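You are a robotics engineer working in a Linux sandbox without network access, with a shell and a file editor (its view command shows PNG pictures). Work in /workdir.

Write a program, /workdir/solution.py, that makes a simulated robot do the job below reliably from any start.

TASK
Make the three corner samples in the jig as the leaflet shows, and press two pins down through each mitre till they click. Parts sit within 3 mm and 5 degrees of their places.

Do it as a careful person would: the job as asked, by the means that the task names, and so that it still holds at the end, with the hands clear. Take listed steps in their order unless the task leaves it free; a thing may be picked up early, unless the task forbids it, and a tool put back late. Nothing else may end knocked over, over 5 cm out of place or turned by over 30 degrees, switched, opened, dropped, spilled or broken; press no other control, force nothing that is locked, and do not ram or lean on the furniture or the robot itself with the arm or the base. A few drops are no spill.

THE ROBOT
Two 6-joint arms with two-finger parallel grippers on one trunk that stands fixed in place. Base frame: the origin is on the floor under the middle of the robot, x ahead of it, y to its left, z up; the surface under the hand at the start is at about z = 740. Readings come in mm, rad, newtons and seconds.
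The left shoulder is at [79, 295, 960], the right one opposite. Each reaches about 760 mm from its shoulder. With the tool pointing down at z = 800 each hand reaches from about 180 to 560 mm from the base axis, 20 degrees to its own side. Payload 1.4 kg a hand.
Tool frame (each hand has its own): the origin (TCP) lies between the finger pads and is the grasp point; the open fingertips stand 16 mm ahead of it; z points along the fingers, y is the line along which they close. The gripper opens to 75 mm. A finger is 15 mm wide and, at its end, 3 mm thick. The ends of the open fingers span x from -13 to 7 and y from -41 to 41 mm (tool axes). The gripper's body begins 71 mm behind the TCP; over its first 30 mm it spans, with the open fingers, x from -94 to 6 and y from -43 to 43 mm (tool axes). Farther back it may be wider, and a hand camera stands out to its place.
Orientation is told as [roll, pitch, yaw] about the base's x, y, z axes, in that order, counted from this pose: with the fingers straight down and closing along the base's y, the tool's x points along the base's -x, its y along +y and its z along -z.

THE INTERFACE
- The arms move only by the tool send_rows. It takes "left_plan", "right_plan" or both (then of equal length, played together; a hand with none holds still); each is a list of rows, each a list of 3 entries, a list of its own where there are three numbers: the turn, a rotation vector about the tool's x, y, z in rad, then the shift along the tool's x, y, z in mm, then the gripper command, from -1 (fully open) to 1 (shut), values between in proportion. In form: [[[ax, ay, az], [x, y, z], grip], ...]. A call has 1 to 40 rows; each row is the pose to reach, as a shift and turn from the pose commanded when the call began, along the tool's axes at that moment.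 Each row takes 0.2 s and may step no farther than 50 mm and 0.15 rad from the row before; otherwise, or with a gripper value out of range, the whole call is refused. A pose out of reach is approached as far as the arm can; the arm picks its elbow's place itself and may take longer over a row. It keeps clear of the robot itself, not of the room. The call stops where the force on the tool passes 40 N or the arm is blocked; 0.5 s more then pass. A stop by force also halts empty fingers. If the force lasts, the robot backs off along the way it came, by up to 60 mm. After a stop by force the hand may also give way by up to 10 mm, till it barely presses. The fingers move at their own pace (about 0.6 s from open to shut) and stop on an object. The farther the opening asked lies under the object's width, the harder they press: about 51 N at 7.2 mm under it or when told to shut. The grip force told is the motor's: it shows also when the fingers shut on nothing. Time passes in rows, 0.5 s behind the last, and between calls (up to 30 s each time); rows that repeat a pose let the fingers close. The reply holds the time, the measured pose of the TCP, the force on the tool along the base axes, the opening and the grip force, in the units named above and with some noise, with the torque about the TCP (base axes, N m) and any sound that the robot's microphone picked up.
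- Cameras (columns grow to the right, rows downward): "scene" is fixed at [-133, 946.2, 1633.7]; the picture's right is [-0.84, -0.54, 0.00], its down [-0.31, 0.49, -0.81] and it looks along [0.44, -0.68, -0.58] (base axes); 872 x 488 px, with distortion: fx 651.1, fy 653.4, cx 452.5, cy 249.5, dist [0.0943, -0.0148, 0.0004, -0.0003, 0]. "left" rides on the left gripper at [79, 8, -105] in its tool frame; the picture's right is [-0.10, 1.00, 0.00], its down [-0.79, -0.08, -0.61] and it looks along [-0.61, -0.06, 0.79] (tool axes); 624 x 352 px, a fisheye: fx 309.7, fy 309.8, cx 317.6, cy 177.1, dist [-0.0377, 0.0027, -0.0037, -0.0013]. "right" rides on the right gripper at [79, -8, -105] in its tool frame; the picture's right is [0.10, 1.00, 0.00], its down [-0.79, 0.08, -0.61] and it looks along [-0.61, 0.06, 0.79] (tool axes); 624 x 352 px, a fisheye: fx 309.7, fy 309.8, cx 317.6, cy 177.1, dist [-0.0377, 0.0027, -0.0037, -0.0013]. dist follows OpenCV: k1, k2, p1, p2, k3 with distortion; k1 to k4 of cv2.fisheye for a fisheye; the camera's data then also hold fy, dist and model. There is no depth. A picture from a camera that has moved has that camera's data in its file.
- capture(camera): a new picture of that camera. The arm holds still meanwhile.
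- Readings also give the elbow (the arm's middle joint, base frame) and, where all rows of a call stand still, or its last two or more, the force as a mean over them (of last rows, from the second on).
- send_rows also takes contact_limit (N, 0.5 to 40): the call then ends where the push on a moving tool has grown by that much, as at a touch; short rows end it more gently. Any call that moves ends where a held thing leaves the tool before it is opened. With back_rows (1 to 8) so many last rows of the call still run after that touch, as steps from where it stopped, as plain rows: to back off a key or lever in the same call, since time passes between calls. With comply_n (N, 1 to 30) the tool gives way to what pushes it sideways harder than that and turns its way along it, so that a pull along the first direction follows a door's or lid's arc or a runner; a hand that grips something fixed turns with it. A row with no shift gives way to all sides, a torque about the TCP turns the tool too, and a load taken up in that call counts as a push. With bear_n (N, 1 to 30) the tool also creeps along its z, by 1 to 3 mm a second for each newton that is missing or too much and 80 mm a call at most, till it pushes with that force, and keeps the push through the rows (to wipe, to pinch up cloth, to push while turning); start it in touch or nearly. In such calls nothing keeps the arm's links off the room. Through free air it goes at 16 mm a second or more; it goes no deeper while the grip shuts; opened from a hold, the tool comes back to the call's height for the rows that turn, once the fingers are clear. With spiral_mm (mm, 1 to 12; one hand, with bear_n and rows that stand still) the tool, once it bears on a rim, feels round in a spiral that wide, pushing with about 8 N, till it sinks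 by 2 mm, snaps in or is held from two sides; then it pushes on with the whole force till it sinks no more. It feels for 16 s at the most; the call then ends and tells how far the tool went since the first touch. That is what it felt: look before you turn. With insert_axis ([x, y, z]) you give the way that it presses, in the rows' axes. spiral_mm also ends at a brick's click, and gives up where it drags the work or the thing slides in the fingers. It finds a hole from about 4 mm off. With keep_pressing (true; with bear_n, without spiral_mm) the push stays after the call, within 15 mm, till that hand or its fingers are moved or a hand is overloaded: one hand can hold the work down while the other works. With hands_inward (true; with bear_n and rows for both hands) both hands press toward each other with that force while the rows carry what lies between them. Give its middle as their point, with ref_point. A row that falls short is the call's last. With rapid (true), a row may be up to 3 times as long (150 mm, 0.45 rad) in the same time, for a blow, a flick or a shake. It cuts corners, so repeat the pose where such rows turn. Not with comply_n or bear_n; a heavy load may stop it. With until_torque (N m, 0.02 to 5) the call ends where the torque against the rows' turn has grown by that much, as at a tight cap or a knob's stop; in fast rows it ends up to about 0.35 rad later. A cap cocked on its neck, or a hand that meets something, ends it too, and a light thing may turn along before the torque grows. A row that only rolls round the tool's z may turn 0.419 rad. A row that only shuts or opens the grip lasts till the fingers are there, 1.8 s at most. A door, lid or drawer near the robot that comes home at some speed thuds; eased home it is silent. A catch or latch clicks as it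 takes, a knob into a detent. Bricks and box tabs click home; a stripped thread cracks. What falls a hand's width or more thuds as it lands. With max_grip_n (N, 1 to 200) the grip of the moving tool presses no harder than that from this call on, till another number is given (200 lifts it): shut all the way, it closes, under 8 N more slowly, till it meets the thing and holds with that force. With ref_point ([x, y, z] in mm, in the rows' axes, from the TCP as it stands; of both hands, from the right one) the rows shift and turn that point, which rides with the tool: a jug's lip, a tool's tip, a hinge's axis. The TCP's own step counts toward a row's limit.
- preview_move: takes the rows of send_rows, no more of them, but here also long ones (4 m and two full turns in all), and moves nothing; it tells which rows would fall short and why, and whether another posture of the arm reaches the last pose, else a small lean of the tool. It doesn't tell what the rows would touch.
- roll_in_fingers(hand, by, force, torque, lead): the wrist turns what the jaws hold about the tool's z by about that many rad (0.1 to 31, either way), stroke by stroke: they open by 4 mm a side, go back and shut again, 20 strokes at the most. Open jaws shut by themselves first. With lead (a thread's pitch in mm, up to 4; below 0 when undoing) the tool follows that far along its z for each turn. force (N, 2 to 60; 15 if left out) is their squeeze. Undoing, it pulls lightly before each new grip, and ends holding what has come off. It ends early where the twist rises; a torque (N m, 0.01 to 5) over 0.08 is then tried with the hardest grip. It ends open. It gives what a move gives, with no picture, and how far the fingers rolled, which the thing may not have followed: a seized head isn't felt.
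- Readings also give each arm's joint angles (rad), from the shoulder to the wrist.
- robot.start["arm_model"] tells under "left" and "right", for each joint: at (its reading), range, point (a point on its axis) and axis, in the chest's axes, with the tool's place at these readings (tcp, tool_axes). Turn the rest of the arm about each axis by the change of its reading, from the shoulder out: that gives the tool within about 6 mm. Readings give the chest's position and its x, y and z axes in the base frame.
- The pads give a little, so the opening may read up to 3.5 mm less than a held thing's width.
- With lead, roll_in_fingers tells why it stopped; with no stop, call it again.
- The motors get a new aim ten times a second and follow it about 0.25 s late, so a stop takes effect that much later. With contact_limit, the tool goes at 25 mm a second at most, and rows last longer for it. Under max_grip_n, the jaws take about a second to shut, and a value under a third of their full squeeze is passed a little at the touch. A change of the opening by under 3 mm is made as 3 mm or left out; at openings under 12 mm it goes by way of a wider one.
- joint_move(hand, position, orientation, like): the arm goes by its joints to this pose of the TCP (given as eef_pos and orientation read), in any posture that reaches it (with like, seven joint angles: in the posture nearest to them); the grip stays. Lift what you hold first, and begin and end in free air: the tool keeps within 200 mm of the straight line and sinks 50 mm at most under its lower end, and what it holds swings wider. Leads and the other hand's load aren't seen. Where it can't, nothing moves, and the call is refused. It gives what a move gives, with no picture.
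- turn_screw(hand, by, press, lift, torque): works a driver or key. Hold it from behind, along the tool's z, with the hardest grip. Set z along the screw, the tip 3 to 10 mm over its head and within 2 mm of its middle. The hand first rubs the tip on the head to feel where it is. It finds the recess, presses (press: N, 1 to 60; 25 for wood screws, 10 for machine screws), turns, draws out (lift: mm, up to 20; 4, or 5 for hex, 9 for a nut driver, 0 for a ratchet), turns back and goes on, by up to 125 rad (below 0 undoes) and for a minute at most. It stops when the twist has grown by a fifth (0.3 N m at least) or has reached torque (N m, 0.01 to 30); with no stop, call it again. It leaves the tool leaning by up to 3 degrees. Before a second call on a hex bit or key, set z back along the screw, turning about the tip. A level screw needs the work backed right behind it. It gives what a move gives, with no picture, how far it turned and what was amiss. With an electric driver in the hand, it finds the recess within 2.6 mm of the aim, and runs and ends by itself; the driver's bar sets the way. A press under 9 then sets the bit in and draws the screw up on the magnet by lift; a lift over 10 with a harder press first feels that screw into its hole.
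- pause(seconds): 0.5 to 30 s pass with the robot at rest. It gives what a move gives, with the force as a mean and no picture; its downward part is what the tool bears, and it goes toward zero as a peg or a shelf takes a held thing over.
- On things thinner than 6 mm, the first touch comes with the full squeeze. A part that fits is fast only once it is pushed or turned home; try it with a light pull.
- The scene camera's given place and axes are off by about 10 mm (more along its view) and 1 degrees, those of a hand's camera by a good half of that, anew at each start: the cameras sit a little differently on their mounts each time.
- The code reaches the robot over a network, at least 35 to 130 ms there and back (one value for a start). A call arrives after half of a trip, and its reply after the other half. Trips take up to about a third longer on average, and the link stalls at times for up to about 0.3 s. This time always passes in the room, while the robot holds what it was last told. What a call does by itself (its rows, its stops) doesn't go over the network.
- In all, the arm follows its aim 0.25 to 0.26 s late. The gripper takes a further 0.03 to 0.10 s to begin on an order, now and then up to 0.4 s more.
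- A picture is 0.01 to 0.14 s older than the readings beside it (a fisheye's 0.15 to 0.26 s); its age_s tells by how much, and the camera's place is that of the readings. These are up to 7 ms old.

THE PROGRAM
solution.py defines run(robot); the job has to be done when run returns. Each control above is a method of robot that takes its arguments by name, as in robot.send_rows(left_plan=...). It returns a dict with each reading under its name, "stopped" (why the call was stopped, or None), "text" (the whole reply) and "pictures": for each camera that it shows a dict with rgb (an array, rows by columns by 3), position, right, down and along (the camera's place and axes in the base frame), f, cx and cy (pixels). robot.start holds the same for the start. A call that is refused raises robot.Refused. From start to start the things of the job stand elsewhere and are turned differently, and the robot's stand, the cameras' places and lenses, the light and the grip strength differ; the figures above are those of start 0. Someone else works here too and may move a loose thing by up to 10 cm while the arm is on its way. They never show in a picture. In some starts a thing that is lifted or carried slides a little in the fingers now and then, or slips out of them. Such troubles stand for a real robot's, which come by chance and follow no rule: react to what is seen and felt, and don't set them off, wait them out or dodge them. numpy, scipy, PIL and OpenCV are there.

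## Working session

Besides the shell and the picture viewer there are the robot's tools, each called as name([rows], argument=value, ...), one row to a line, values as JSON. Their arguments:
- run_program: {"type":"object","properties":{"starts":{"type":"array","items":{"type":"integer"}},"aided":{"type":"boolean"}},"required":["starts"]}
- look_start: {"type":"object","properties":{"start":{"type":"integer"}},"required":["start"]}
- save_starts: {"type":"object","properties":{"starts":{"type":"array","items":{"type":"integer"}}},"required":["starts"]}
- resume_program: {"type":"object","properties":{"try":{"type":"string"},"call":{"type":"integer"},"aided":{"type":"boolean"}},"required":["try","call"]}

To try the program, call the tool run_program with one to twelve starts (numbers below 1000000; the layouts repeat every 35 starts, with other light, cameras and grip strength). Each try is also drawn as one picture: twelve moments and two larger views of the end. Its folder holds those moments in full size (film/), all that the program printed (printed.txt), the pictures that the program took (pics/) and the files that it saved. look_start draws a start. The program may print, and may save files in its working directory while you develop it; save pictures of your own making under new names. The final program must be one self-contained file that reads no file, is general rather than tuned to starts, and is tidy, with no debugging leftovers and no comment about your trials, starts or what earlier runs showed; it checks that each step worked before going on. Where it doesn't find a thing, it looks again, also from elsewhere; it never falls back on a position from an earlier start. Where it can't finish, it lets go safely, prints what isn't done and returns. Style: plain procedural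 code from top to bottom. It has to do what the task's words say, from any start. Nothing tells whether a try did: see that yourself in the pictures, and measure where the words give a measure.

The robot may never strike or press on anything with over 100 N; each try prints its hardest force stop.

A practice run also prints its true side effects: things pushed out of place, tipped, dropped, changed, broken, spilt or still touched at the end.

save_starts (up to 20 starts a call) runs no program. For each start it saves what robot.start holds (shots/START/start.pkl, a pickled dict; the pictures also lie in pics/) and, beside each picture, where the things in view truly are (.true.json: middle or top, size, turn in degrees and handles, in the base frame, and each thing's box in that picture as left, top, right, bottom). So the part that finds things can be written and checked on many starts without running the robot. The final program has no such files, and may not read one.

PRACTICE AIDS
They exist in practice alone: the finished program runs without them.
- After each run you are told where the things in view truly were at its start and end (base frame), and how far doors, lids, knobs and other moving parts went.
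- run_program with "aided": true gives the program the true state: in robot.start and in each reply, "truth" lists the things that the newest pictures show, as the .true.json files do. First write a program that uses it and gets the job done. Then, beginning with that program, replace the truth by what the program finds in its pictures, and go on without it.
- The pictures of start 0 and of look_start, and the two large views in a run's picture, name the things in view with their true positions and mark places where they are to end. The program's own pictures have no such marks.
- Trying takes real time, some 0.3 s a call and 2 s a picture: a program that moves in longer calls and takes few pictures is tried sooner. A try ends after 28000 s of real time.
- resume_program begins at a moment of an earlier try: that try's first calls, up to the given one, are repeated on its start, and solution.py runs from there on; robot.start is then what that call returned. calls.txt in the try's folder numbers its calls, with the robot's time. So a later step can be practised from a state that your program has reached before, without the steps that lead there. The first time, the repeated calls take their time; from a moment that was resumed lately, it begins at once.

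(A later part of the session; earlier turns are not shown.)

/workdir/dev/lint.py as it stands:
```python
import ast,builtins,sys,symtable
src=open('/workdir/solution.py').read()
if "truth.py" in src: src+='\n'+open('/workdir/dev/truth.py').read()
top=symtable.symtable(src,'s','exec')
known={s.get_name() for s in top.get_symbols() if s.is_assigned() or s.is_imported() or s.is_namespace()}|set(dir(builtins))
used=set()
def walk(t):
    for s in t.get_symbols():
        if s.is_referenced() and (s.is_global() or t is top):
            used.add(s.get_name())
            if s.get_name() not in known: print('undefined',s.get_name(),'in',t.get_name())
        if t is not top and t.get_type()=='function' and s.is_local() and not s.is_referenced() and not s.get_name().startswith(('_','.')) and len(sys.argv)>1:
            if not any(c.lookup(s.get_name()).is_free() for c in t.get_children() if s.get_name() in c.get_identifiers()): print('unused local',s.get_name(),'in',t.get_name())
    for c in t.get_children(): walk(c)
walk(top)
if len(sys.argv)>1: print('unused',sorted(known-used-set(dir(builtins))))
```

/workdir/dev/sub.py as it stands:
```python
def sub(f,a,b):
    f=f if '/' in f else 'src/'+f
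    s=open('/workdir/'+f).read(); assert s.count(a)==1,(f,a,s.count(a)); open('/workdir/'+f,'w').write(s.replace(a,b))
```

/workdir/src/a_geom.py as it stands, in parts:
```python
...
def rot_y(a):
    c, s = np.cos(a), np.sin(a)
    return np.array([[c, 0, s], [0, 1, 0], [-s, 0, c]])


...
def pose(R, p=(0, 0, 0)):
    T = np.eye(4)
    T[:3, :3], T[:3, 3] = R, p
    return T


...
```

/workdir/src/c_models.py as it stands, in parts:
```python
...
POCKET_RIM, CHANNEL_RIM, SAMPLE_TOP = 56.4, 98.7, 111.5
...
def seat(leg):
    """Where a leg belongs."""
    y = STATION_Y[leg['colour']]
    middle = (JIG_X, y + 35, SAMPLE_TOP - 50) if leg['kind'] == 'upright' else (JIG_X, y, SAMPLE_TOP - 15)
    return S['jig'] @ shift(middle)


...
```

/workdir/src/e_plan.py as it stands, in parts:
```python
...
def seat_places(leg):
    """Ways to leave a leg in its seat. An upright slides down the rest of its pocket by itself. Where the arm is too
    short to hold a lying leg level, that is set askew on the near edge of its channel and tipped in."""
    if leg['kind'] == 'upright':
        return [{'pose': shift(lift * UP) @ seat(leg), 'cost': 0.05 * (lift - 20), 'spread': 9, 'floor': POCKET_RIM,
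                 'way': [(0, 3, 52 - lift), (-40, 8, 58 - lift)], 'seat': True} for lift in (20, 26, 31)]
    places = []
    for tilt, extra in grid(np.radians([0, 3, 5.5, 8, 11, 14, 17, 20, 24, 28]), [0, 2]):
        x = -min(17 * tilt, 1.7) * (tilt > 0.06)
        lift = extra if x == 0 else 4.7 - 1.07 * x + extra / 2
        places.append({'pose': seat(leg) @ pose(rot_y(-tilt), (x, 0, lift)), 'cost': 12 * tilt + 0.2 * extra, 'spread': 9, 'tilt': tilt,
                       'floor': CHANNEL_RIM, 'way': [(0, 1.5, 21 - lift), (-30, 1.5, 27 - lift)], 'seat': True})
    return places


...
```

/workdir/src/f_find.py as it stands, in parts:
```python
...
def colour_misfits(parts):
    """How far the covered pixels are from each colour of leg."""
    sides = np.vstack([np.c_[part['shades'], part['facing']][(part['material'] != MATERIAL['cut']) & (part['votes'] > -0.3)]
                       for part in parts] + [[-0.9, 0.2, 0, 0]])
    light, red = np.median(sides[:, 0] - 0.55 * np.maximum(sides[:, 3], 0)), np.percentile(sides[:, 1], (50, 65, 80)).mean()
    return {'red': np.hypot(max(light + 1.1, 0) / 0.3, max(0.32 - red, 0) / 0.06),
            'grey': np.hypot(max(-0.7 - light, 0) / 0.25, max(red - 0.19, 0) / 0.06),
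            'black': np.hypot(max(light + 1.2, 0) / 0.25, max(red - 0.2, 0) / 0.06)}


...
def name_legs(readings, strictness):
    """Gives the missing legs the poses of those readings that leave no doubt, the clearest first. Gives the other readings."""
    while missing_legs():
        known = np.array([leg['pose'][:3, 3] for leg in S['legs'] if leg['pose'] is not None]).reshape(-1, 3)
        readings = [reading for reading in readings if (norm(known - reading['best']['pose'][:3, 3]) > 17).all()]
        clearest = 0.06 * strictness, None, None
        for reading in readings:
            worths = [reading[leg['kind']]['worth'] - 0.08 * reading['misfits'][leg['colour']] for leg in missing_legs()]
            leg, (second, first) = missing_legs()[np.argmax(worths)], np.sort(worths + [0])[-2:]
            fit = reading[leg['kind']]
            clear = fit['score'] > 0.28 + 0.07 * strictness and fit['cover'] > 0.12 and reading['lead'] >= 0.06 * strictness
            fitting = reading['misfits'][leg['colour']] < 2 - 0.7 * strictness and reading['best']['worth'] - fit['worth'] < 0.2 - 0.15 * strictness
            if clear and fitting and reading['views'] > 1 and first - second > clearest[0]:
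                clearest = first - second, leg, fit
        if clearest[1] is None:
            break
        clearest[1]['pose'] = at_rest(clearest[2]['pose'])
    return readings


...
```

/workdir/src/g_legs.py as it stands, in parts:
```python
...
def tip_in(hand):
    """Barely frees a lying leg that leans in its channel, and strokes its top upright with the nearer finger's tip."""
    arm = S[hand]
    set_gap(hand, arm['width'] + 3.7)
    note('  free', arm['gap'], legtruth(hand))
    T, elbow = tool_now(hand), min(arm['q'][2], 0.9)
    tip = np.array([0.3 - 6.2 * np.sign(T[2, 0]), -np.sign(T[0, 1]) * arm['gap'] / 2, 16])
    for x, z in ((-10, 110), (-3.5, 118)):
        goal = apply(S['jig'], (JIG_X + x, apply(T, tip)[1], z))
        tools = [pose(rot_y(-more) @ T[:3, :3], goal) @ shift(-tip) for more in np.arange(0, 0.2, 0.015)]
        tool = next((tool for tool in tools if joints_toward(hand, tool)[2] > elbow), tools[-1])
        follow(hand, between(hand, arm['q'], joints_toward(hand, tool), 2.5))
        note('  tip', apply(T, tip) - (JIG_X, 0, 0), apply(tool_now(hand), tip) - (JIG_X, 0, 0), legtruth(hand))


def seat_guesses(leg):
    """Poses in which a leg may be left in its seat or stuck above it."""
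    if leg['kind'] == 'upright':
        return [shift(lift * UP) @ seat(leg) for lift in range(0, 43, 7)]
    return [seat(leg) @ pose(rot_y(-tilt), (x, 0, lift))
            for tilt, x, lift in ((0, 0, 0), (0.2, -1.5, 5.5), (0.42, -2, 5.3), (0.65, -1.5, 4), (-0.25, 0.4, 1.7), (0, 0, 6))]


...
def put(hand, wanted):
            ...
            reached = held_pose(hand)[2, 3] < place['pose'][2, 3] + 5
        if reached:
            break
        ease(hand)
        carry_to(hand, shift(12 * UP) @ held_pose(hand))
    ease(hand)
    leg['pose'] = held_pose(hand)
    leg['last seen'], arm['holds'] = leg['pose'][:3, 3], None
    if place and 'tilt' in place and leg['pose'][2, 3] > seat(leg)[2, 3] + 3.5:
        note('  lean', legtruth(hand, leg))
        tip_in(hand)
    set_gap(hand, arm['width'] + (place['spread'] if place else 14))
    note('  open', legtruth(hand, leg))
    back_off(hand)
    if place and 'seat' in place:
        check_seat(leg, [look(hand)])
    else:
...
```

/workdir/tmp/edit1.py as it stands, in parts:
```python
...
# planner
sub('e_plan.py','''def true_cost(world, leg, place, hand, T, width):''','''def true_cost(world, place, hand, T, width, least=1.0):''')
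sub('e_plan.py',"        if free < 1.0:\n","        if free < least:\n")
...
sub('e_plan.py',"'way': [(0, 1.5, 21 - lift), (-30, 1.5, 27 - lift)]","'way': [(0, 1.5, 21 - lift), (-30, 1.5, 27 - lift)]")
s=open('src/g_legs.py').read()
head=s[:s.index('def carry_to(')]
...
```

```bash
cd /workdir; cat src/h_pins.py
```

```text
# ---------------------------------------------------------------- seeing the pins

def summit(scores):
    """The place of the highest score, to a fraction of a cell, and that score."""
    i, j = np.array(np.unravel_index(scores[1:-1, 1:-1].argmax(), np.array(scores.shape) - 2)) + 1
    trios = scores[i - 1:i + 2, j], scores[i, j - 1:j + 2]
    return np.array([i, j]) + [np.clip((a - c) / min(a - 2 * b + c, -1e-6) / 2, -0.5, 0.5) for a, b, c in trios], scores[i, j]


def tip_scores(picture, centre, along):
    """How well a thin bar that runs along a direction ends at each half pixel about centre."""
    v, u = np.meshgrid(np.arange(-24, 24.1, 0.5), np.arange(-18, 18.1, 0.5), indexing='ij')
    uv = centre + v[..., None] * along + u[..., None] * [along[1], -along[0]]
    patch = sample(picture['soft'], uv)
    stands_out = norm((patch - median_filter(patch, (1, 23, 1))) @ (np.eye(3) * 2 - 1 / 3))
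    material = cast(seen_from(picture['pose'], world_items()) + picture['own'], pixel_rays(picture, uv.reshape(-1, 2)))[2]
    seen = cv2.erode((material == MATERIAL['blue']).reshape(u.shape).astype(np.uint8), np.ones((5, 13), np.uint8)) * 1.0
    v, u = np.meshgrid(np.arange(-9, 9.1, 0.5), np.arange(-4.5, 4.6, 0.5), indexing='ij')
    bar, flanks = np.exp(-(u / 1.5) ** 2), (np.abs(u) > 2.4) * 1.0
    end, shaft, beyond, beside = [correlate(stands_out * seen, w) / (correlate(seen, w) + 0.1 * w.sum()) for w in (
        bar * (v < 0) * (v > -3.1), bar * (v < 0), bar * (v > 0) * (v < 3.1), flanks * (v < 3))]
    scores = np.minimum(end, 1.3 * shaft) - beyond + 0.5 * (np.minimum(shaft, 1.3 * end) - 2 * beside)
    return (scores * cv2.erode(seen, np.ones((9, 1), np.uint8)))[20:-20, 18:-18]


def correct_tip(pin, rates, miss, noise):
    """Takes a measurement into what is known of a held pin's tip."""
    gain = pin['doubt'] @ rates.T @ np.linalg.inv(rates @ pin['doubt'] @ rates.T + noise ** 2 * np.eye(len(miss)))
    pin['tip'], pin['doubt'] = pin['tip'] + gain @ miss, pin['doubt'] - gain @ rates @ pin['doubt']


def loosen_tip(pin, across, along):
    shank = np.outer(*[unit(pin['tip'] - pin['head'])] * 2)
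    pin['doubt'] = pin['doubt'] + across ** 2 * (np.eye(3) - shank) + along ** 2 * shank


def see_tip(hand, pin, picture):
    """Measures the held pin's tip against the blue of the board. Tells whether it was seen."""
    view = inv(S[hand]['mount'])
    end = pin['tip'] - 1.0 * unit(pin['tip'] - pin['head'])  # the very point is too thin to show
    centre, head = project(picture, apply(view, [end, pin['head']]))
    along = unit(centre - head)
    rates = np.array([along, [along[1], -along[0]]]) @ (project(picture, apply(view, end + 0.01 * np.eye(3))) - centre).T / 0.01
    place, score = summit(tip_scores(picture, centre, along))
    note('    tip', DEV['n'], place / 2 - [14, 9], '%.0f' % score)
    if score > 10:
        correct_tip(pin, rates, place / 2 - [14, 9], 0.3)
    return score > 10


def see_hole(picture, name, pin):
    """Measures a hole in a sample's top, unless the hand or the pin hides it."""
    view, hole = inv(picture['pose']), S['holes'][name]
    shank = project(picture, apply(view @ picture['tool'], np.linspace(pin['head'], pin['tip'], 20)))
    hidden = cast(picture['own'], unit(apply(view, hole + grid([-2.5, 2.5], [-2.5, 2.5], [0]))))[1].max() >= 0
    if hidden or norm(shank - project(picture, apply(view, hole))).min() < 6.5:
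        return
    patch = sample(picture['soft'], project(picture, apply(view, hole + grid(*[np.arange(-4, 4.1, 0.25)] * 2, [0]))))
    odd = (norm(patch - np.median(patch, 0)) / norm(np.median(patch, 0))).reshape(33, 33)
    place, strength = summit((cv2.GaussianBlur(odd, (0, 0), 2.5) - cv2.GaussianBlur(odd, (0, 0), 7))[8:-8, 8:-8])
    if strength > 0.06 and np.abs(place - 8).max() < 7.4:
        S['holes'][name] = hole + np.r_[place * 0.25 - 2, 0] * min(strength / 0.2, 0.85)
    note('    hole', DEV['n'], place * 0.25 - 2, '%.2f' % strength, (S['holes'][name] - [JIG_X, STATION_Y[name[0]] + HOLES_Y[name[1]], 0])[:2])


# ---------------------------------------------------------------- handling the pins

HEAD_IN_HAND = np.array([1.5, 0.0, 11.5])
SHOULDER = np.eye(6)[1]
PIN_SEARCH = [(0, 0), (0, 0), (-1.3, 0), (1.3, 0), (0, 1.2), (0, -1.2), (0, 0), (-2.4, 0), (-1.2, 1.2), (-1.2, -1.2),
              (1.2, 1.2), (1.2, -1.2), (2.4, 0), (0, 0)]
PRESS_SEARCH = [0, 0, -1, 0, -2, 1, -1, 0]


def pin_yaw(world, hand, head, pitch, heights):
    """The least cost, and its yaw, for a pitched tool that has a pin's head at these heights over a place."""
    towards, best = head - apply(inv(S['board']), (60, 300 * SIDE[hand], 0)), (np.inf, 0.0)
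    for turn in (0, 0.3, -0.3, 0.6, -0.6, 1.0, -1.0):
        yaw = np.arctan2(towards[1], towards[0]) + turn
        T = tool_pose(head, yaw, pitch) @ shift(-HEAD_IN_HAND)
        way = [joints_for(hand, shift(height * UP) @ T) for height in heights]
        if any(q is None for q in way):
            continue
        cost = 0.3 * turn ** 2 + 0.3 * yaw ** 2 + max(map(posture_cost, way))
        if cost < best[0] and clearance(world, hand_solids(shift(min(heights) * UP) @ T, 12)) > 0.5:
            best = cost, yaw
    return best


def plan_pin(k, name):
    """The hand and its pitch for a pin and a hole, with its yaw at each of them. None if no hand reaches both."""
    world, least, plan = obstacles(), np.inf, None
    for pitch in np.arange(0, 1.01, 0.1):
        lean_cost = 4 * pitch ** 2 + 20 * max(pitch - 0.6, 0) ** 2
        for hand in HANDS if lean_cost < least else ():
            cost, yaw = pin_yaw(world, hand, S['holes'][name] + PIN_LENGTH * UP, pitch, (-14, 16))
            pick_cost, pick_yaw = pin_yaw(world, hand, S['pins'][k], pitch, (0, 30))
            if lean_cost + cost + 0.4 * pick_cost < least:
                least, plan = lean_cost + cost + 0.4 * pick_cost, (hand, pitch, pick_yaw, yaw)
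    return plan


def holds_pin(hand):
    return 1.0 < S[hand]['gap'] < 5


def take_pin(hand, k, yaw, pitch):
    """Draws a pin from the strip by its head. Gives what is known of it in the tool's frame, or None."""
    top = S['pins'][k]
    T = tool_pose(top, yaw, pitch) @ shift(-HEAD_IN_HAND)
    for lower in (0, 1, 2):
        S[hand]['opening'] = 14.0
        move_to(hand, shift(30 * UP) @ T)
        look(hand)
        slide_to(hand, T)
        for _ in range(2):
            settle(hand, shift(-lower * UP) @ T, HEAD_IN_HAND, (0.8, 0.8, 0.02), 6)
            tool = look(hand)['tool']
        head, tip = apply(inv(tool), [top, top - PIN_LENGTH * UP]) * [1, 0, 1]
        set_gap(hand, 0.0)
        if not holds_pin(hand):
            set_gap(hand, 14.0)
        slide_to(hand, shift(22 * UP) @ T, 5)
        note('  take', k, 'gap', S[hand]['gap'], apply(inv(tool), top))
        if holds_pin(hand):
            S['pins'][k], pin = None, {'head': head, 'tip': tip, 'doubt': np.zeros((3, 3))}
            loosen_tip(pin, 1.5, 0.4)
            return pin
    return None


def inspect_pin(hand, pin, R, y):
    """Holds the pin before the blue between the strip and the jig, with the tool turned to R, and measures its tip."""
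    ray = R @ unit(pin['tip'] - S[hand]['mount'][:3, 3])
    for distance in (85, 110):
        tip = np.array([-8, y + 50 * ray[1], 0]) - distance * ray
        if move_to(hand, pose(R, tip) @ shift(-pin['tip'])) and holds_pin(hand) and see_tip(hand, pin, look(hand)):
            return


def upright_turn(hand, pin, name, yaw, pitch):
    """The tool's turn that stands the held pin upright over its hole, as nearly as the arm allows."""
    shank = pin['tip'] - pin['head']
    for more in np.linspace(np.clip(np.arctan2(shank[0], shank[2]) - pitch, -0.35, 0.35), 0, 4):
        R = tool_pose(UP, yaw, pitch + more)[:3, :3]
        if all(joints_for(hand, pose(R, S['holes'][name] + height * UP) @ shift(-pin['head'])) is not None for height in (7, 41)):
            break
    return R


def shoulder_fall(hand, point):
    """The way that a point of the tool rises with the shoulder, for each mm of height, and the mm that it sinks per rad."""
    rate = board_jacobian(hand, point)[:3, 1]
    return rate / rate[2], -rate[2]


def aim_over(hand, point, R, name, aside, pin=None):
    """Holds a point of the tool where the shoulder alone will bring it down on a hole. Gives its height, or None."""
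    for attempt in range(10):
        picture = look(hand)
        if pin and not holds_pin(hand):
            break
        if pin:
            see_hole(picture, name, pin)
        place, slope = apply(picture['tool'], point), shoulder_fall(hand, point)[0]
        miss = S['holes'][name] + aside + 4.5 * slope - place
        across = (miss - slope * miss[2])[:2]
        if norm(across) < 0.4 + 0.08 * attempt and abs(miss[2]) < 2.5:
            note('   aimed', attempt, DEV['n'], across, aside, pin_truth(name))
            return place[2] - SAMPLE_TOP
        settle(hand, pose(R, apply(tool_now(hand), point) + miss) @ shift(-point), point, (0.35, 1.8, 0.06), 5, slope)
        rest(hand)
    note('   aimed X', DEV['n'], [0, 0])
    return None


def dip(hand, point, depth):
    """Lowers a point of the tool softly, by the shoulder alone."""
    start = S[hand]['q'] + friction_lead(hand, SHOULDER)
    parts = np.linspace(0, depth, int(depth / 1.5) + 2)
    send(hand, [start + SHOULDER * part / shoulder_fall(hand, point)[1] for part in parts])


def seen_over(hand, point, name):
    """Where a point of the pushing tool is seen, counted from a hole."""
    return apply(look(hand, True)['tool'], point) - S['holes'][name]


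def land(hand, point, name, height, level):
    """Lowers a point of the tool from a height till it rests, or is well under a level. Gives where it is seen then."""
    for _ in range(3):
        dip(hand, point, 4 + np.clip(height - level, 0, 9))
        place = seen_over(hand, point, name)
        note('   dip', DEV['n'], place, S[hand]['force'], pin_truth(name))
        if place[2] < level - 4 or place[2] > height - 0.8:
            break
        height = place[2]
    return place


def sink_pin(hand, pin, name, R):
    """Leads the pin on through the mitre with a light push, swaying it where it catches. Tells whether it sticks halfway
    down; a pin that has folded aside lets the fingers come lower than that."""
    T, head = pose(R, S['holes'][name]) @ shift(-pin['head']), seen_over(hand, pin['head'], name)
    for turn in range(18):
        if head[2] < 13.5 or head[2] > 20.5 and turn > 3 or not holds_pin(hand):
            break
        circle = [rot_z(2.1 * (turn + part)) @ (min(0.3 + 0.3 * turn, 3), 0, head[2] - 2) for part in (0.5, 1)]
        follow(hand, [joints_toward(hand, shift(place) @ T) for place in circle],
               leading(hand, pin['head'], -(1 if head[2] > 20.5 else 2.5) * UP))
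        head = seen_over(hand, pin['head'], name)
        note('   sink', turn, head, S[hand]['force'], pin_truth(name))
    return 9.3 < head[2] < 13.5 and holds_pin(hand)


def enter_hole(hand, pin, name, R, aside):
    """Brings the held pin halfway down its hole. Tells whether it got there; if not, it is lifted out again."""
    move_to(hand, pose(R, S['holes'][name] + 16 * UP) @ shift(-pin['tip']))
    height = aim_over(hand, pin['tip'], R, name, aside, pin)
    if height is not None and -9.5 < land(hand, pin['tip'], name, height, 0)[2] < -1.3 and sink_pin(hand, pin, name, R):
        return True
    tool = look(hand, True)['tool']
    depth = SAMPLE_TOP - apply(tool, pin['tip'])[2]
    if abs(depth) < 1.3:
        correct_tip(pin, tool[2:3, :3], np.array([depth]), 0.4)
    loosen_tip(pin, 0.8 + 0.3 * max(depth, 0), 0.1 + 0.15 * min(abs(depth), 4))
    ease(hand)
    slide_to(hand, shift((max(depth, 0) + 10) * UP) @ tool_now(hand), 3)
    return False


def push_down(hand, point, name, lowest, most):
    """Pushes harder and harder with a point of the tool, till it clicks or is as low as it can get. Gives its height."""
    arm, lead, start = S[hand], leading(hand, point, -UP), tool_now(hand)
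    q, top = joints_toward(hand, shift(-2 * UP) @ start), apply(start, point)[2] - SAMPLE_TOP
    for force in range(4, most + 1, 4):
        went = send(hand, between(hand, arm['aim'], q + lead * force, 6) + [q + lead * force])
        height = seen_over(hand, point, name)[2]
        note('   push', force, apply(DEV['T'], point) - S['holes'][name], arm['force'], arm['gap'], pin_truth(name), extra())
        if S['clicked'] or height < lowest or not went:
            break
    if went:
        send(hand, between(hand, arm['aim'], joints_toward(hand, shift((height - top) * UP) @ start), 20))
    ease(hand)
    return height


def press_pin(hand, name, height, R, aside):
    """Presses a pin that stands so high with the lowest edge of the shut fingertips, if that comes down on its head."""
    edge = np.array([np.clip(0.3 - 16 * R[2, 0], 0, 6), 0, 16])
    slide_to(hand, pose(R, S['holes'][name] + (height + 12) * UP) @ shift(-edge))
    set_gap(hand, 0.0)
    rest(hand)
    start = aim_over(hand, edge, R, name, aside + height * UP)
    if start is not None and norm((land(hand, edge, name, start, height) - aside)[:2]) < 2:
        push_down(hand, edge, name, 0.6, 24)
    ease(hand)


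def drive_pin(hand, pin, name, R, yaw, pitch):
    """Pushes an entered pin down by its head as far as the fingers let it, and presses it home. Tells whether it clicked."""
    ease(hand)
    T = pose(R, S['holes'][name] + seen_over(hand, pin['head'], name)[2] * UP) @ shift(-pin['head'])
    settle(hand, T, pin['head'], (0.6, 2, 0.05), 4)
    height = max(push_down(hand, pin['head'], name, 7.5, 16), 6)
    note('   after', DEV['n'], height, pin_truth(name))
    set_gap(hand, 12.0)
    for aside in PRESS_SEARCH:
        slide_to(hand, shift(8 * UP) @ tool_now(hand))
        if S['clicked']:
            break
        press_pin(hand, name, height, tool_pose(UP, yaw, pitch)[:3, :3], rot_z(yaw) @ (aside, 0, 0))
        note('   pressed', DEV['n'], S['clicked'], pin_truth(name))
    slide_to(hand, shift(14 * UP) @ tool_now(hand))
    return S['clicked']


def lay_down_pin(hand, pin, R, y):
    """Lets go of a pin just over the board."""
    move_to(hand, pose(R, (-20, y, 25)) @ shift(-pin['tip']))
    slide_to(hand, pose(R, (-20, y, 1)) @ shift(-pin['tip']))
    set_gap(hand, 14.0)
    back_off(hand)


def set_pin(k, name):
    """Brings a pin from the strip through a hole. Tells whether it clicked home."""
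    plan = plan_pin(k, name)
    note('pin', name, plan and (plan[0], np.round(plan[1:], 2)), 't %.0f' % S['reply']['clock'], DEV.update(hole=name) or '')
    if plan is None:
        return False
    hand, pitch, pick_yaw, yaw = plan
    park(OTHER[hand])
    pin, S['clicked'], taken = take_pin(hand, k, pick_yaw, pitch), False, tool_pose(UP, pick_yaw, pitch)[:3, :3]
    for aside in PIN_SEARCH if pin else ():
        inspect_pin(hand, pin, taken, PIN_PLACES[k][1])
        if not holds_pin(hand):
            note('  PIN LOST', extra())
            return False
        R = upright_turn(hand, pin, name, yaw, pitch)
        if enter_hole(hand, pin, name, R, rot_z(yaw) @ (*aside, 0)):
            return drive_pin(hand, pin, name, R, yaw, pitch)
    if pin:
        lay_down_pin(hand, pin, taken, PIN_PLACES[k][1])
    return False
```

```bash
cd /workdir; cat src/b_vision.py; cat dev/hooks.py; cat build.py; cat exp/full.py; cat dev/sub.py
```

```text
# ---------------------------------------------------------------- solids, as the cameras see them

COLOURS = {'blue': (115, 145, 178), 'green': (95, 135, 112), 'wood': (190, 150, 100), 'black': (55, 55, 57),
           'grey': (128, 130, 134), 'red': (110, 52, 58), 'cut': (135, 130, 120), 'hand': (62, 60, 60),
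           'brown': (66, 52, 47), 'gold': (150, 125, 70), 'silver': (125, 130, 130),
           'grey patch': (170, 170, 175), 'red patch': (165, 55, 60), 'unknown': (120, 120, 120)}
MATERIAL = {name: k for k, name in enumerate(COLOURS)}
LOG_COLOUR = np.log(np.array(list(COLOURS.values()), float))


def box(x0, x1, y0, y1, z0, z1):
    return grid([x0, x1], [y0, y1], [z0, z1]).astype(float)


def prism(axis, a0, a1, profile):
    return np.array([np.insert(np.array(p, float), axis, a) for a in (a0, a1) for p in profile])


def make_body(solids, step=5.0):
    """From convex solids (corners, material): their planes, and points along the edges that show."""
    planes, points, directions, materials = [], [], [], []
    for corners, material in solids:
        faces = []
        for face in ConvexHull(corners).equations:
            if not any(np.abs(face - known).max() < 1e-3 for known in faces):
                faces.append(face)
        faces = np.array(faces)
        planes.append(faces)
        on = np.abs(corners @ faces[:, :3].T + faces[:, 3]) < 2e-3
        for i, j in zip(*np.nonzero(np.tril(on.astype(int) @ on.T >= 2, -1))):
            along = corners[j] - corners[i]
            n = round(norm(along) / (step if norm(along) < 300 else 2 * step) + 0.3)
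            points += [corners[i] + along * (k + 0.5) / n for k in range(n)]
            directions += [unit(along)] * n
            materials += [material] * n
    most = max(len(faces) for faces in planes)
    planes = np.array([faces[np.arange(most) % len(faces)] for faces in planes])
    points, directions = np.array(points), np.array(directions)
    a = unit(np.cross(directions, [0.31, 0.53, 0.79]))
    b = np.cross(directions, a)
    buried = sum((depths(planes, points + 0.04 * (a * np.cos(t) + b * np.sin(t))) < 0).any(1)
                 for t in np.arange(36) * np.pi / 18)
    keep = (buried != 18) & (buried < 35) & (np.array(materials) != 'green')
    keep &= np.isin(np.arange(len(points)), np.unique(points.round(1), axis=0, return_index=True)[1])
    low, high = np.array([c.min(0) for c, _ in solids]), np.array([c.max(0) for c, _ in solids])
    return {'planes': planes, 'low': low, 'high': high, 'centre': (low + high) / 2, 'radius': norm(high - low) / 2,
            'material': np.array([[MATERIAL[m]] * most for _, m in solids]), 'points': points[keep],
            'directions': directions[keep], 'concave': buried[keep] > 18,
            'corners': np.array([c[np.arange(12) % len(c)] for c, _ in solids]),
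            'frame': np.vstack([points[keep]] + [c for c, _ in solids])}


def depths(planes, points):
    """For each point and convex solid, how far the point lies outside the solid's farthest face."""
    flat = planes.reshape(-1, 4)
    return (points @ flat[:, :3].T + flat[:, 3]).reshape(len(points), *planes.shape[:2]).max(2)


def cast(items, rays):
    """The first hit of each ray among items (body, pose in the camera's frame): distance, item, material, normal."""
    distance, who = np.full(len(rays), np.inf), np.full(len(rays), -1)
    material, normal = np.full(len(rays), MATERIAL['unknown']), np.zeros((len(rays), 3))
    for k, (body, T) in enumerate(items):
        origin, local = inv(T)[:3, 3], rays @ T[:3, :3]
        centres = body['centre'] - origin
        ahead = local @ centres.T
        ray, solid = np.nonzero(((centres ** 2).sum(1) - ahead ** 2 < body['radius'] ** 2) & (ahead > -body['radius']))
        if not len(ray):
            continue
        planes = body['planes']
        rate = np.einsum('ikc,ic->ik', planes[solid, :, :3], local[ray])
        rate[np.abs(rate) < 1e-9] = 1e-9
        t = -(planes[:, :, :3] @ origin + planes[:, :, 3])[solid] / rate
        face = np.where(rate < 0, t, -np.inf).argmax(1)
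        entry = t[np.arange(len(ray)), face]
        hit = np.nonzero((entry < np.where(rate > 0, t, np.inf).min(1)) & (entry > 0) & (entry < distance[ray]))[0]
        hit = hit[np.argsort(-entry[hit])]
        distance[ray[hit]], who[ray[hit]] = entry[hit], k
        material[ray[hit]] = body['material'][solid[hit], face[hit]]
        normal[ray[hit]] = planes[solid[hit], face[hit], :3] @ T[:3, :3].T
    return distance, who, material, normal


def prepared(picture):
    axes = np.array([picture['right'], picture['down'], picture['along']]).T
    u, _, v = np.linalg.svd(axes)
    return dict(picture, soft=cv2.GaussianBlur(picture['rgb'].astype(np.float32), (0, 0), 0.7),
                told=pose(u @ v, picture['position']), up=axes[2])


def project(picture, P):
    k, r = picture['dist'], np.hypot(P[..., 0], P[..., 1]) + 1e-9
    if picture['model'] == 'fisheye':
        t = np.minimum(np.arctan2(r, P[..., 2]), 1.45)
        scale = t * np.polyval([k[3], k[2], k[1], k[0], 1], t * t) / r
    else:
        z = np.maximum(P[..., 2], 0.7 * r)
        scale = np.polyval([k[4], k[1], k[0], 1], (r / z) ** 2) / z
    return P[..., :2] * scale[..., None] * [picture['f'], picture['fy']] + [picture['cx'], picture['cy']]


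def pixel_rays(picture, uv):
    focal = np.array([picture['f'], picture['fy']])
    a = (np.asarray(uv, float) - [picture['cx'], picture['cy']]) / focal
    for _ in range(7):
        r = norm(a)[..., None] + 1e-9
        if picture['model'] == 'fisheye':
            rays = np.concatenate([a / r * np.sin(r), np.cos(r)], -1)
        else:
            rays = unit(np.concatenate([a, np.ones_like(r)], -1))
        a = a + 0.97 * (uv - project(picture, rays)) / focal
    return rays


def in_frame(picture, uv):
    height, width = picture['rgb'].shape[:2]
    inside = (np.abs(uv[..., 0] - width / 2) < width / 2 - 3) & (np.abs(uv[..., 1] - height / 2) < height / 2 - 3)
    return inside & ((picture['model'] != 'fisheye') | (norm(uv - [picture['cx'], picture['cy']]) < 297))


def sample(image, uv):
    flat = uv.reshape(-1, 2).astype(np.float32)
    padded = np.vstack([flat, np.zeros((1000 - len(flat) % 1000, 2), np.float32)]).reshape(-1, 1000, 2)
    values = cv2.remap(image, padded, None, cv2.INTER_LINEAR, borderMode=cv2.BORDER_REPLICATE)
    return values.reshape(-1, *image.shape[2:])[:len(flat)].reshape(uv.shape[:-1] + image.shape[2:])


def find_edges(picture, items, k, reach):
    """For the visible edge points of item k: the likeliest edges of the picture within reach pixels across them."""
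    body, T = items[k]
    P = apply(T, body['points'])
    index = np.nonzero(in_frame(picture, project(picture, P)))[0]
    index = index[cast(items, unit(P[index]))[0] > norm(P[index]) - 0.7]
    P, along = P[index], body['directions'][index] @ T[:3, :3].T
    uv, rays, across = project(picture, P), unit(P), np.cross(unit(P), along)
    tangent = unit(project(picture, P + 0.1 * along) - uv)
    normal = tangent[:, ::-1] * [1, -1]
    normal *= np.sign(((project(picture, P + 0.1 * across) - uv) * normal).sum(1))[:, None]

    # What the model shows on either side tells whether an edge is to be expected, and in which colours.
    distance, who, material, facing = [
        a.reshape(4, len(P), *a.shape[1:]) for a in
        cast(items, np.vstack([unit(rays + unit(across) * s / picture['f']) for s in (-2.2, -0.4, 0.4, 2.2)]))]
    alike = (material[1:] == material[:-1]) & (who[1:] == who[:-1])
    same_face = alike & (((facing[1:] * facing[:-1]).sum(2) > 0.99) | (who[1:] < 0))
    colour = LOG_COLOUR[material] + np.log(0.62 + 0.38 * np.clip(facing @ picture['up'], -0.3, 1))[..., None]
    expected, outline, clean = colour[2] - colour[1], material[1] != material[2], same_face[0] & same_face[2]
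    unknown = (material[1:3] == MATERIAL['unknown']).any(0)
    use = (norm(across) > 0.25) & ~same_face[1] & ((who == k) | (distance > 0.98 * norm(P) - 1)).all(0)
    use &= outline if reach > 8 or body.get('outline only') else clean | outline & alike[0] & alike[2]
    worth = np.where(outline, 1.0, np.where(np.abs(expected[:, 0]) > 0.15, 0.6, 0.3)) * np.where(clean, 1, 0.4)
    worth *= np.where(unknown, 0.4, 1) * np.where(body['concave'][index] & ~outline, 0.3, 1)
    index, uv, normal, tangent, expected, worth, unknown = [
        a[use] for a in (index, uv, normal, tangent, expected, worth, unknown)]

    g = 2 if reach < 8 else 1
    steps = np.arange(-(reach + 3) * g, (reach + 3) * g + 1) / g
    line = uv[:, None] + steps[:, None] * normal[:, None]
    profile = sum(sample(picture['soft'], line + t * tangent[:, None]) for t in (-1.5, 0, 1.5)) / 3
    slope = norm(profile[:, 2 * g:] - profile[:, :-2 * g])
    before, peak, after = [slope[:, g + d:slope.shape[1] - g + d] for d in (-1, 0, 1)]
    at = steps[2 * g:-2 * g] + np.clip((before - after) / np.minimum(before - 2 * peak + after, -1e-6), -1, 1) / 2 / g
    change = np.log(profile[:, 4 * g:] + 8) - np.log(profile[:, :-4 * g] + 8)
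    light, light_due = change.mean(2), expected.mean(1)[:, None]
    tint, tint_due = change - light[..., None], (expected - light_due)[:, None]
    likely = np.exp(-0.5 * (norm(tint - 0.8 * tint_due) / (0.13 + 0.3 * norm(tint_due))) ** 2)
    likely *= np.where((light * light_due < 0) & (np.abs(light_due) > 0.15) & (norm(tint_due) < 0.3), 0.15, 1)
    weight = np.where(unknown[:, None], 0.7, likely) * peak ** 2 / (peak ** 2 + 14.0 ** 2)
    weight *= (peak >= before) & (peak > after) & in_frame(picture, line[:, 2 * g:-2 * g])
    best = np.argsort(-weight, axis=1)[:, :4]
    return {'points': body['points'][index], 'normal': normal, 'worth': worth,
            'at': (uv * normal).sum(1)[:, None] + np.take_along_axis(at, best, 1),
            'weight': np.take_along_axis(weight, best, 1)}


def match_edges(picture, edges, T, sigma):
    """Each edge point's place across its edge, its miss in pixels and its weight, with the body at T."""
    place = (project(picture, apply(T, edges['points'])) * edges['normal']).sum(1)
    miss = edges['at'] - place[:, None]
    weight = edges['weight'] / (1 + (miss / sigma) ** 2 / 2) ** 2
    best = np.arange(len(place)), weight.argmax(1)
    return place, miss[best], weight[best] * edges['worth']


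def refine(X, views, prior, reaches):
    """Moves the pose X till the model's edges lie on the pictures' edges.

    views(X) lists (picture, items in its camera's frame, the items that count); prior is the firmness of X as given.
    Gives the pose, the share of the expected edges that was found, how much was expected, and the firmness gained.
    """
    start = X
    for reach in reaches:
        found = [(v, k, find_edges(picture, items, k, reach))
                 for v, (picture, items, counted) in enumerate(views(X)) for k in counted]
        for sigma in np.geomspace(reach / 1.5, max(0.55, reach / 5), 4):
            now, varied = views(X), [views(X @ twist(x)) for x in np.eye(6) * 1e-4]
            gained, pull, share, due = np.zeros((6, 6)), np.zeros(6), 0.0, 1e-6
            for v, k, edges in found:
                picture = now[v][0]
                place, miss, weight = match_edges(picture, edges, now[v][1][k][1], sigma)
                moved = project(picture, np.array([apply(other[v][1][k][1], edges['points']) for other in varied]))
                J = ((moved * edges['normal']).sum(2) - place) / 1e-4
                gained += (J * weight) @ J.T / sigma ** 2
                pull += (J * weight) @ miss / sigma ** 2
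                share, due = share + weight.sum(), due + edges['worth'].sum()
            X = X @ twist(np.linalg.solve(gained + prior, pull - prior @ untwist(inv(start) @ X)))
    return {'pose': X, 'score': share / due, 'due': due, 'gained': gained}
import pickle,time,sys
cv2.setNumThreads(1)
np.set_printoptions(precision=2,suppress=True,linewidth=200)
DEV=dict(n=0)
_locate=locate
def locate(hand,picture,strained=False):
    t=time.process_time(); e=tool_now(hand); p=_locate(hand,picture,strained); DEV['n']+=1; DEV['T']=p['tool']; x=offset(p['tool'],e)
    d={k:v for k,v in p.items() if k not in('soft','own')}; a=S[hand]
    pickle.dump(dict(pic=d,hand=hand,tag=DEV.get('tag',''),gap=a['gap'],mount=a['mount'],q=a['q'],holds=a['holds'] and (a['holds'].get('kind'),a['holds'].get('colour')),grasp=a.get('grasp'),board=S['board'],jig=S['jig'],
        legs=[(l['kind'],l['colour'],l['pose']) for l in S['legs']],truth=DEV.get('truth')),open('c%03d.pkl'%DEV['n'],'wb'))
    if DEV.get('v',1): print('  pic',DEV['n'],hand[0],'%.2f %d'%(p['fit']['score'],p['fit']['due']),x[:3],x[3:]*1e3,'%.1fs'%(time.process_time()-t))
    return p
def capture(camera):
    r=listen(S['robot'].capture(camera=camera)); DEV['truth']=r.get('truth'); return prepared(r['pictures'][camera])
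def deg(T): return Rotation.from_matrix(T[:3,:3]).as_euler('xyz',degrees=True)
def go(hand,T,step=35):
    q=joints_for(hand,T); ok=follow(hand,between(hand,S[hand]['q'],q,step))
    if not ok: print('GO',S['reply']['stopped'],S['reply']['text'][:200])
def extra(): return ' | '.join(l for l in S['reply']['text'].split('\n') if not l.startswith(('left_','right_','chest','clock','left joints','right joints')))
_print=print
def print(*a,**k):
    with open('log.txt','a') as f: _print(*a,**k,file=f)
def resumed(robot,path):
    S.clear(); S.update(pickle.load(open('/workdir/runs/'+path+'/S.pkl','rb'))); S['robot']=robot; S['reply']=robot.start; build_models()
    for l in S['legs']: l['body']=S['leg body'][l['kind'],l['colour']]
def save_state():
    pickle.dump({k:v for k,v in S.items() if k not in('robot','reply')},open('S.pkl','wb'))
def pin_truth(name):
    if not DEV.get('aided'): return ''
    h=np.array([JIG_X,STATION_Y[name[0]]+HOLES_Y[name[1]],SAMPLE_TOP]); ps=[(apply(DEV['B'],t['centre'])-h+(0,0,12.5),t['tilt']) for t in DEV['truth'] or [] if t['name']=='corner pin']
    ps=[p for p in ps if norm(p[0][:2])<6]
    return '| '+' '.join('%s t%d'%(p.round(1),t) for p,t in ps)
note=print
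def mm(x): return np.round(x*[1,1,1,1e3,1e3,1e3],1)
def describe(leg,m):
    T=tools_at(m['from'],m['grasp']); G=tools_at(m['to'],m['grasp'])
    return '%s n%d c%.1f w%.0f skew%.1f from %s %s to %s %s %s'%(m['hand'],m['moves'],m['cost'],m['width'],m['from']['cost'],T[:3,3].round(),T[:3,2],G[:3,3].round(),G[:3,2],'seat%.1f'%m['to']['cost'] if 'seat' in m['to'] else 'rest')
exec(open('/workdir/dev/truth.py').read())
def peek(hand):
    if DEV.get('aided'): DEV['truth']=S['robot'].capture(camera=hand).get('truth')
def legtruth(hand,leg=None):
    if not DEV.get('aided'): return ''
    if hand: peek(hand)
    leg=DEV['leg']=leg or S[hand]['holds'] or DEV['leg']; B=DEV['B']; at=held_pose(hand)[:3,3] if leg['pose'] is None else leg['pose'][:3,3]
    ts=[t for t in DEV['truth'] if leg['kind'] in t['name']]
    if not ts: return 'unseen'
    t=min(ts,key=lambda t:norm(apply(B,t['centre'])-at)); j=[u for u in DEV['truth'] if 'jig' in u['name']]
    return '| true %s y%d t%d %s'%((apply(B,t['centre'])-seat(leg)[:3,3]-(-.4,0,.5)).round().astype(int),t['yaw']+90,t['tilt'],' '.join('JIG %s %d'%((apply(B,u['centre'])-(60,0,49)).round().astype(int),u['tilt']) for u in j if u['tilt'] or norm(apply(B,u['centre'])[:2]-(60,0))>1.5))
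def start_dev(robot):
    DEV['v']=0; th=robot.start.get('truth')
    if th: DEV.update(aided=True,B=inv(truth_board(th)))
_send=send; DEV['sends']=[]
def send(hand,aims,**k):
    a=S[hand]; before=(a['aim'].copy(),a['q'].copy()); ok=_send(hand,aims,**k)
    DEV['sends'].append((hand,sys._getframe(1).f_code.co_name,len(aims),*before,a['aim'].copy(),a['q'].copy(),DEV['n'],DEV.get('tag'),a['force'])); return ok
def save_sends(): pickle.dump(DEV['sends'],open('sends.pkl','wb'))
import sys,glob
# build.py [experiment.py]  -> solution.py
parts=sorted(glob.glob('/workdir/src/*.py')); s=''.join(open(f).read() for f in parts)
if len(sys.argv)>1:
    s="import os\nos.environ['OMP_NUM_THREADS']=os.environ['OPENBLAS_NUM_THREADS']='1'\n"+s+'\n'+open('/workdir/dev/hooks.py').read()+'\n'+open(sys.argv[1]).read()
else:
    s=''.join(l for l in s.splitlines(True) if not l.lstrip().startswith('note('))
open('/workdir/solution.py','w').write(s); compile(s,'solution.py','exec')
_run=run
def run(robot):
    start_dev(robot); t=time.time()
    try: _run(robot)
    finally:
        save_state(); save_sends(); _print('seated',[int(l['seated']) for l in S['legs']],'pinned',len(S['pinned']),'t %.0f'%S['reply']['clock'],'pics',DEV['n'],'cpu %.0f real %.0f'%(time.process_time(),time.time()-t))
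def sub(f,a,b):
    f=f if '/' in f else 'src/'+f
    s=open('/workdir/'+f).read(); assert s.count(a)==1,(f,a,s.count(a)); open('/workdir/'+f,'w').write(s.replace(a,b))
```

View /workdir/start0/pics/000_scene.png

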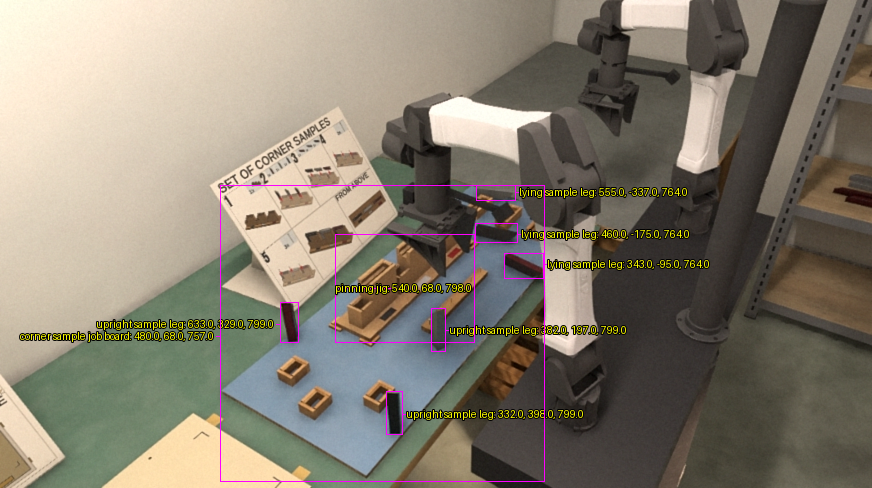

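```bash
cd /workdir; cp -r src src_bak37; cat exp/e20.py; cat t95.py | head -40; cat pl.py; cat L
```

```text
# release experiment for tilted lying legs
def contact_lift(tilt,x):
    t=np.degrees(tilt); base=5-1.04*x
    return min(base, np.interp(t,[5.5,8,11],[3.5,6,99]), np.interp(-x,[1,2,3,4,5,6,7,8],[6.0,7.1,8.2,9.3,10.2,11.1,12,12.2])-np.interp(t,[17,20,25,30],[0,0.3,0.7,1.2])*np.interp(-x,[2,3,4,6],[2.5,1.8,1,0.5]))
_seat_places=seat_places
def seat_places(leg):
    if leg['kind']=='upright' or 'P' not in DEV: return _seat_places(leg)
    tilt,x,dz,op=DEV['P']; lift=contact_lift(tilt,x)+dz
    return [{'pose': seat(leg) @ pose(rot_y(-tilt), (x, 0, lift)), 'cost': 0, 'spread': op, 'tilt': tilt,
                       'floor': CHANNEL_RIM, 'way': [(0, 1.5, 21 - lift), (-30, 1.5, 27 - lift)], 'seat': True}]
def enter_channel(hand, place, aside):
    foot, goal = (0, 0, -9), place['pose']; leg=S[hand]['holds']
    hover(hand, shift((0, 1, 4.5)) @ goal, foot, 0.6)
    a=offset(held_pose(hand),seat(leg))
    carry_to(hand, shift((0, 0.5, -1.5)) @ goal); ease(hand)
    b=offset(held_pose(hand),seat(leg)); T=tool_now(hand)
    DEV['rec']=dict(P=DEV['P'],above=a,down=b,tool=T,grasp=S[hand]['grasp'],t0=legtruth(hand),force=S[hand]['force'])
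    return True
def tip_in(hand):
    arm=S[hand]; x2,dx0,op=DEV['Q']; r=DEV['rec']; r['Q']=DEV['Q']
    if x2 is None: return
    set_gap(hand, arm['width'] + op); peek(hand); r['free']=legtruth(None,DEV['leg'])
    T=tool_now(hand); tip = np.array([0.3 - 6.2 * np.sign(T[2, 0]), -np.sign(T[0, 1]) * arm['gap'] / 2, 16]); p=apply(T,tip)-(JIG_X,0,0); r['path']=[p]
    for goal in ([p[0]+dx0,p[1],p[2]+0.3*dx0],[x2,p[1],112.5],[x2+1,p[1],120]):
        if norm(goal-p)<0.5: continue
        tool=shift(goal-p)@T
        follow(hand, between(hand, arm['q'], joints_toward(hand, tool), 2.0)); r['path'].append(apply(tool_now(hand),tip)-(JIG_X,0,0))
    r['path']=np.array(r['path'])
_check_seat=check_seat
def check_seat(leg,pictures):
    r=DEV.pop('rec',None); t=legtruth(None,leg)
    if r:
        r['t2']=t; r['t1']=DEV.get('opened'); DEV['recs'].append(r); pickle.dump(DEV['recs'],open('recs.pkl','wb'))
        note('TRIAL tilt %.0f x %.1f dz %.1f op %.0f'%(np.degrees(r['P'][0]),*r['P'][1:]),mm(r['down']),r['t0'],r['t1'],t)
    if '[0 0 0]' in t.replace(' -1',' 0').replace('[ ','[').replace('  ',' ') and ('t0' in t or 't1 ' in t or 't2 ' in t): leg['seated']=True; leg['pose']=seat(leg)
    else: _check_seat(leg,pictures)
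_back_off=back_off
def back_off(hand):
    if 'rec' in DEV: peek(hand); DEV['opened']=legtruth(None,DEV['leg'])
    return _back_off(hand)
def run(robot):
    start_dev(robot); begin(robot); DEV['recs']=[]
    rng=np.random.default_rng(int(abs(robot.start['left_eef_pos'][0]*1e3+robot.start['right_eef_pos'][1]*10)))
    try:
        survey()
        best=[]
        for c in LEG_COLOURS:
            ms=[plan_move(l) for l in station_legs(c)]
            best.append((sum(m['cost'] if m else 99 for m in ms),c))
        up,ly=station_legs(min(best)[1]); seat_leg(up)
        while up['seated'] and S['reply']['clock']<1000:
            t=rng.choice([5.5,8,11,17,17,17,20,20]); DEV['P']=(np.radians(t),rng.uniform(-3,-1) if t>6 else rng.uniform(-2,0),0,9)
            DEV['Q']=(None,0,0) if t<10 and rng.random()<0.5 else (rng.uniform(-13.5,-8.5),rng.choice([0,1.5]),3.7)
            if ly['pose'] is None: 
                find_again(ly)
                if ly['pose'] is None: break
            ly['seated']=False; move=plan_move(ly)
            note('t %.0f'%S['reply']['clock'],move and describe(ly,move))
            if move is None:
                DEV['none']=DEV.get('none',0)+1
                if DEV['none']>4: break
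                continue
            park(OTHER[move['hand']])
            if pick(ly,move,True): put(move['hand'],move['to'])
    finally:
        save_state(); _print('trials',len(DEV['recs']),'t %.0f'%S['reply']['clock'])
exec(open('dev/off.py').read())
seen=set(); rows=[]
runs=[os.path.basename(r) for r in sorted(glob.glob('runs/0[23][0-9]_start*'))]
uniq=[]
for run in runs[::-1]:
    s=int(run.split('start')[1])
    if s in seen or not os.path.exists('runs/'+run+'/c014.pkl'): continue
    d=pickle.load(open('runs/'+run+'/c012.pkl','rb'))
    if d['holds'] or any(T is not None for _,_,T in d['legs']): continue
    seen.add(s); uniq.append((s,run))
for s,run in uniq[int(sys.argv[1])::2]:
    pics=load(run,range(3,15)); pics=[p for p in pics if not p['d']['holds'] and all(T is None for _,_,T in p['d']['legs'])]
    for h in HANDS: S[h]={'holds':None}
    for p in pics: weigh_pixels(p)
    legs,th=layout_truth(s)
    for l,t in zip(legs,th):
        if t['tilt']: continue
        parts=[covered(l['body'],l['pose'],p) for p in pics]; shown=np.array([np.sqrt(len(q['area'])*q['area'].sum()) for q in parts])
        parts=[parts[k] for k in np.argsort(-shown)[:5] if shown[k]>=0.25*shown.max()]
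        rows.append((s,l['kind'],l['colour'],[{k:v for k,v in q.items()} for q in parts]))
pickle.dump(rows,open('tmp/col%s.pkl'%sys.argv[1],'wb')); print(len(rows))
# pl.py run.. : compact pin log; one line a pin
import sys,re,glob
V='-v' in sys.argv
for run in [a for a in sys.argv[1:] if a[0]!='-']:
  for d in sorted(glob.glob('/workdir/runs/'+run+'*')):
    L=open(d+'/log.txt').read().split('\n'); on=False; out=d[-12:]
    for l in L:
        l=re.sub(r' +',' ',re.sub(r'\[ +','[',l)).strip().replace(' ]',']')
        if l.startswith('pin '): on=True; out+='\n'+re.sub(r"array|[()',]",'',l)
        if not on: continue
        w=l.split(' '); l=re.sub(r'(\.\d)\d+',r'\1',l)
        tr=l.split('|')[1].strip() if '|' in l else ''
        vs=re.findall(r'\[([^\]]*)\]',l); z=vs and vs[0].split()[-1]
        if V:
            if w[0]=='take': out+=' take'+l[l.index('['):]
            elif w[0]=='tip': out+='\n  tip'+w[1]+l[l.index('['):]
            elif w[0]=='aimed': out+=' aim'+w[1]+'['+vs[0]+']'
            elif w[0]=='dip': out=re.sub(r' dip\d+\[[^\]]*\] ?(\[[^\]]*\] t\d+ ?)*$','',out)+' dip'+w[1]+'['+vs[0]+'] '+tr
            elif w[0]=='sink': out=re.sub(r' sink[^\n]*$','',out)+' sink'+w[1]+'['+vs[0]+'] '+tr
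            elif w[0]=='push': out+=' %s:%s'%(w[1],z)
            elif w[0] in('after','pressed'): out+=' '+l
        else:
            if w[0]=='tip': out+=' /'
            elif w[0]=='aimed': out+='a'+w[1]
            elif w[0]=='dip': out=re.sub(r' d[-.\d]+$','',out)+' d'+z
            elif w[0]=='sink': out=re.sub(r' s\d+:[-.\d]+$','',out)+' s%s:%s'%(w[1],z)
            elif w[0]=='push': out=re.sub(r' p\d+:[-.\d]+$','',out)+' p%s:%s'%(w[1],z)
            elif w[0]=='after': out+=' |'
            elif w[0]=='pressed': out+=' '+w[2][0]
        if w[0] in('STOP','PIN','REFUSED'): out+=' '+l[:24]
    print(out)
#!/bin/bash
# L [run prefix] : log of a run (default: the last)
d=$(ls -d /workdir/runs/${1}* | tail -1); cat $d/log.txt; tail -n 12 $d/printed.txt
```

```bash
cd /workdir; cat > tmp/ed.py <<'E'
exec(open('dev/sub.py').read())
sub('f_find.py',"'red': np.hypot(max(light + 1.1, 0) / 0.3,","'red': np.hypot(max(light + 1.1 - 3 * max(red - 0.32, 0), 0) / 0.3,")
sub('f_find.py',"""            clear = fit['score'] > 0.28 + 0.07 * strictness and fit['cover'] > 0.12 and reading['lead'] >= 0.06 * strictness
            fitting = reading['misfits'][leg['colour']] < 2 - 0.7 * strictness and reading['best']['worth'] - fit['worth'] < 0.2 - 0.15 * strictness
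            if clear and fitting and reading['views'] > 1 and first - second > clearest[0]:
""","""            clear = fit['score'] > 0.28 + 0.07 * strictness and fit['cover'] + 1.5 * max(fit['score'] - 0.35, 0) > 0.12
            coloured = reading['misfits'][leg['colour']] < 3 - 1.7 * strictness
            shaped = reading['best']['worth'] - fit['worth'] < 0.2 - 0.15 * strictness and reading['lead'] >= 0.06 * strictness
            if clear and coloured and shaped and reading['views'] > 1 and first - second > clearest[0]:
""")
sub('e_plan.py',"""        places.append({'pose': seat(leg) @ pose(rot_y(-tilt), (x, 0, lift)), 'cost': 12 * tilt + 0.2 * extra, 'spread': 9, 'tilt': tilt,
                       'floor': CHANNEL_RIM, 'way': [(0, 1.5, 21 - lift), (-30, 1.5, 27 - lift)], 'seat': True})
""","""        places.append({'pose': seat(leg) @ pose(rot_y(-tilt), (x, 0, lift)), 'spread': 9, 'tilt': tilt, 'floor': CHANNEL_RIM,
                       'cost': 12 * tilt + 70 * max(tilt - 0.15, 0) + 0.2 * extra, 'seat': True,
                       'way': [(0, 1.5, 21 - lift), (-30, 1.5, 27 - lift)]})
""")
sub('e_plan.py',"x = -min(17 * tilt, 1.7) * (tilt > 0.06)","x = -min(12 * tilt, 1.7) * (tilt > 0.06)")
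sub('e_plan.py',"lift = extra if x == 0 else 4.7 - 1.07 * x + extra / 2","lift = extra if x == 0 else min(5 - 1.04 * x, 40 * tilt) + extra / 2")
sub('g_legs.py',"for x, z in ((-10, 110), (-3.5, 118)):","for x, z in ((-9.3, 112.5), (-8.5, 120)):")
sub('g_legs.py',"((0, 0, 0), (0.2, -1.5, 5.5), (0.42, -2, 5.3), (0.65, -1.5, 4), (-0.25, 0.4, 1.7), (0, 0, 6))","((0, 0, 0), (0.24, -1.5, 6), (0.42, -2, 5.3), (0.66, -1, 4), (-0.25, 0.4, 1.7), (0, 0, 6))")
sub('g_legs.py',"leg['pose'][2, 3] > seat(leg)[2, 3] + 3.5:","leg['pose'][2, 3] > seat(leg)[2, 3] + 2.5:")
E
python tmp/ed.py; python build.py exp/full.py; python dev/lint.py
```

```text
(no output)
```

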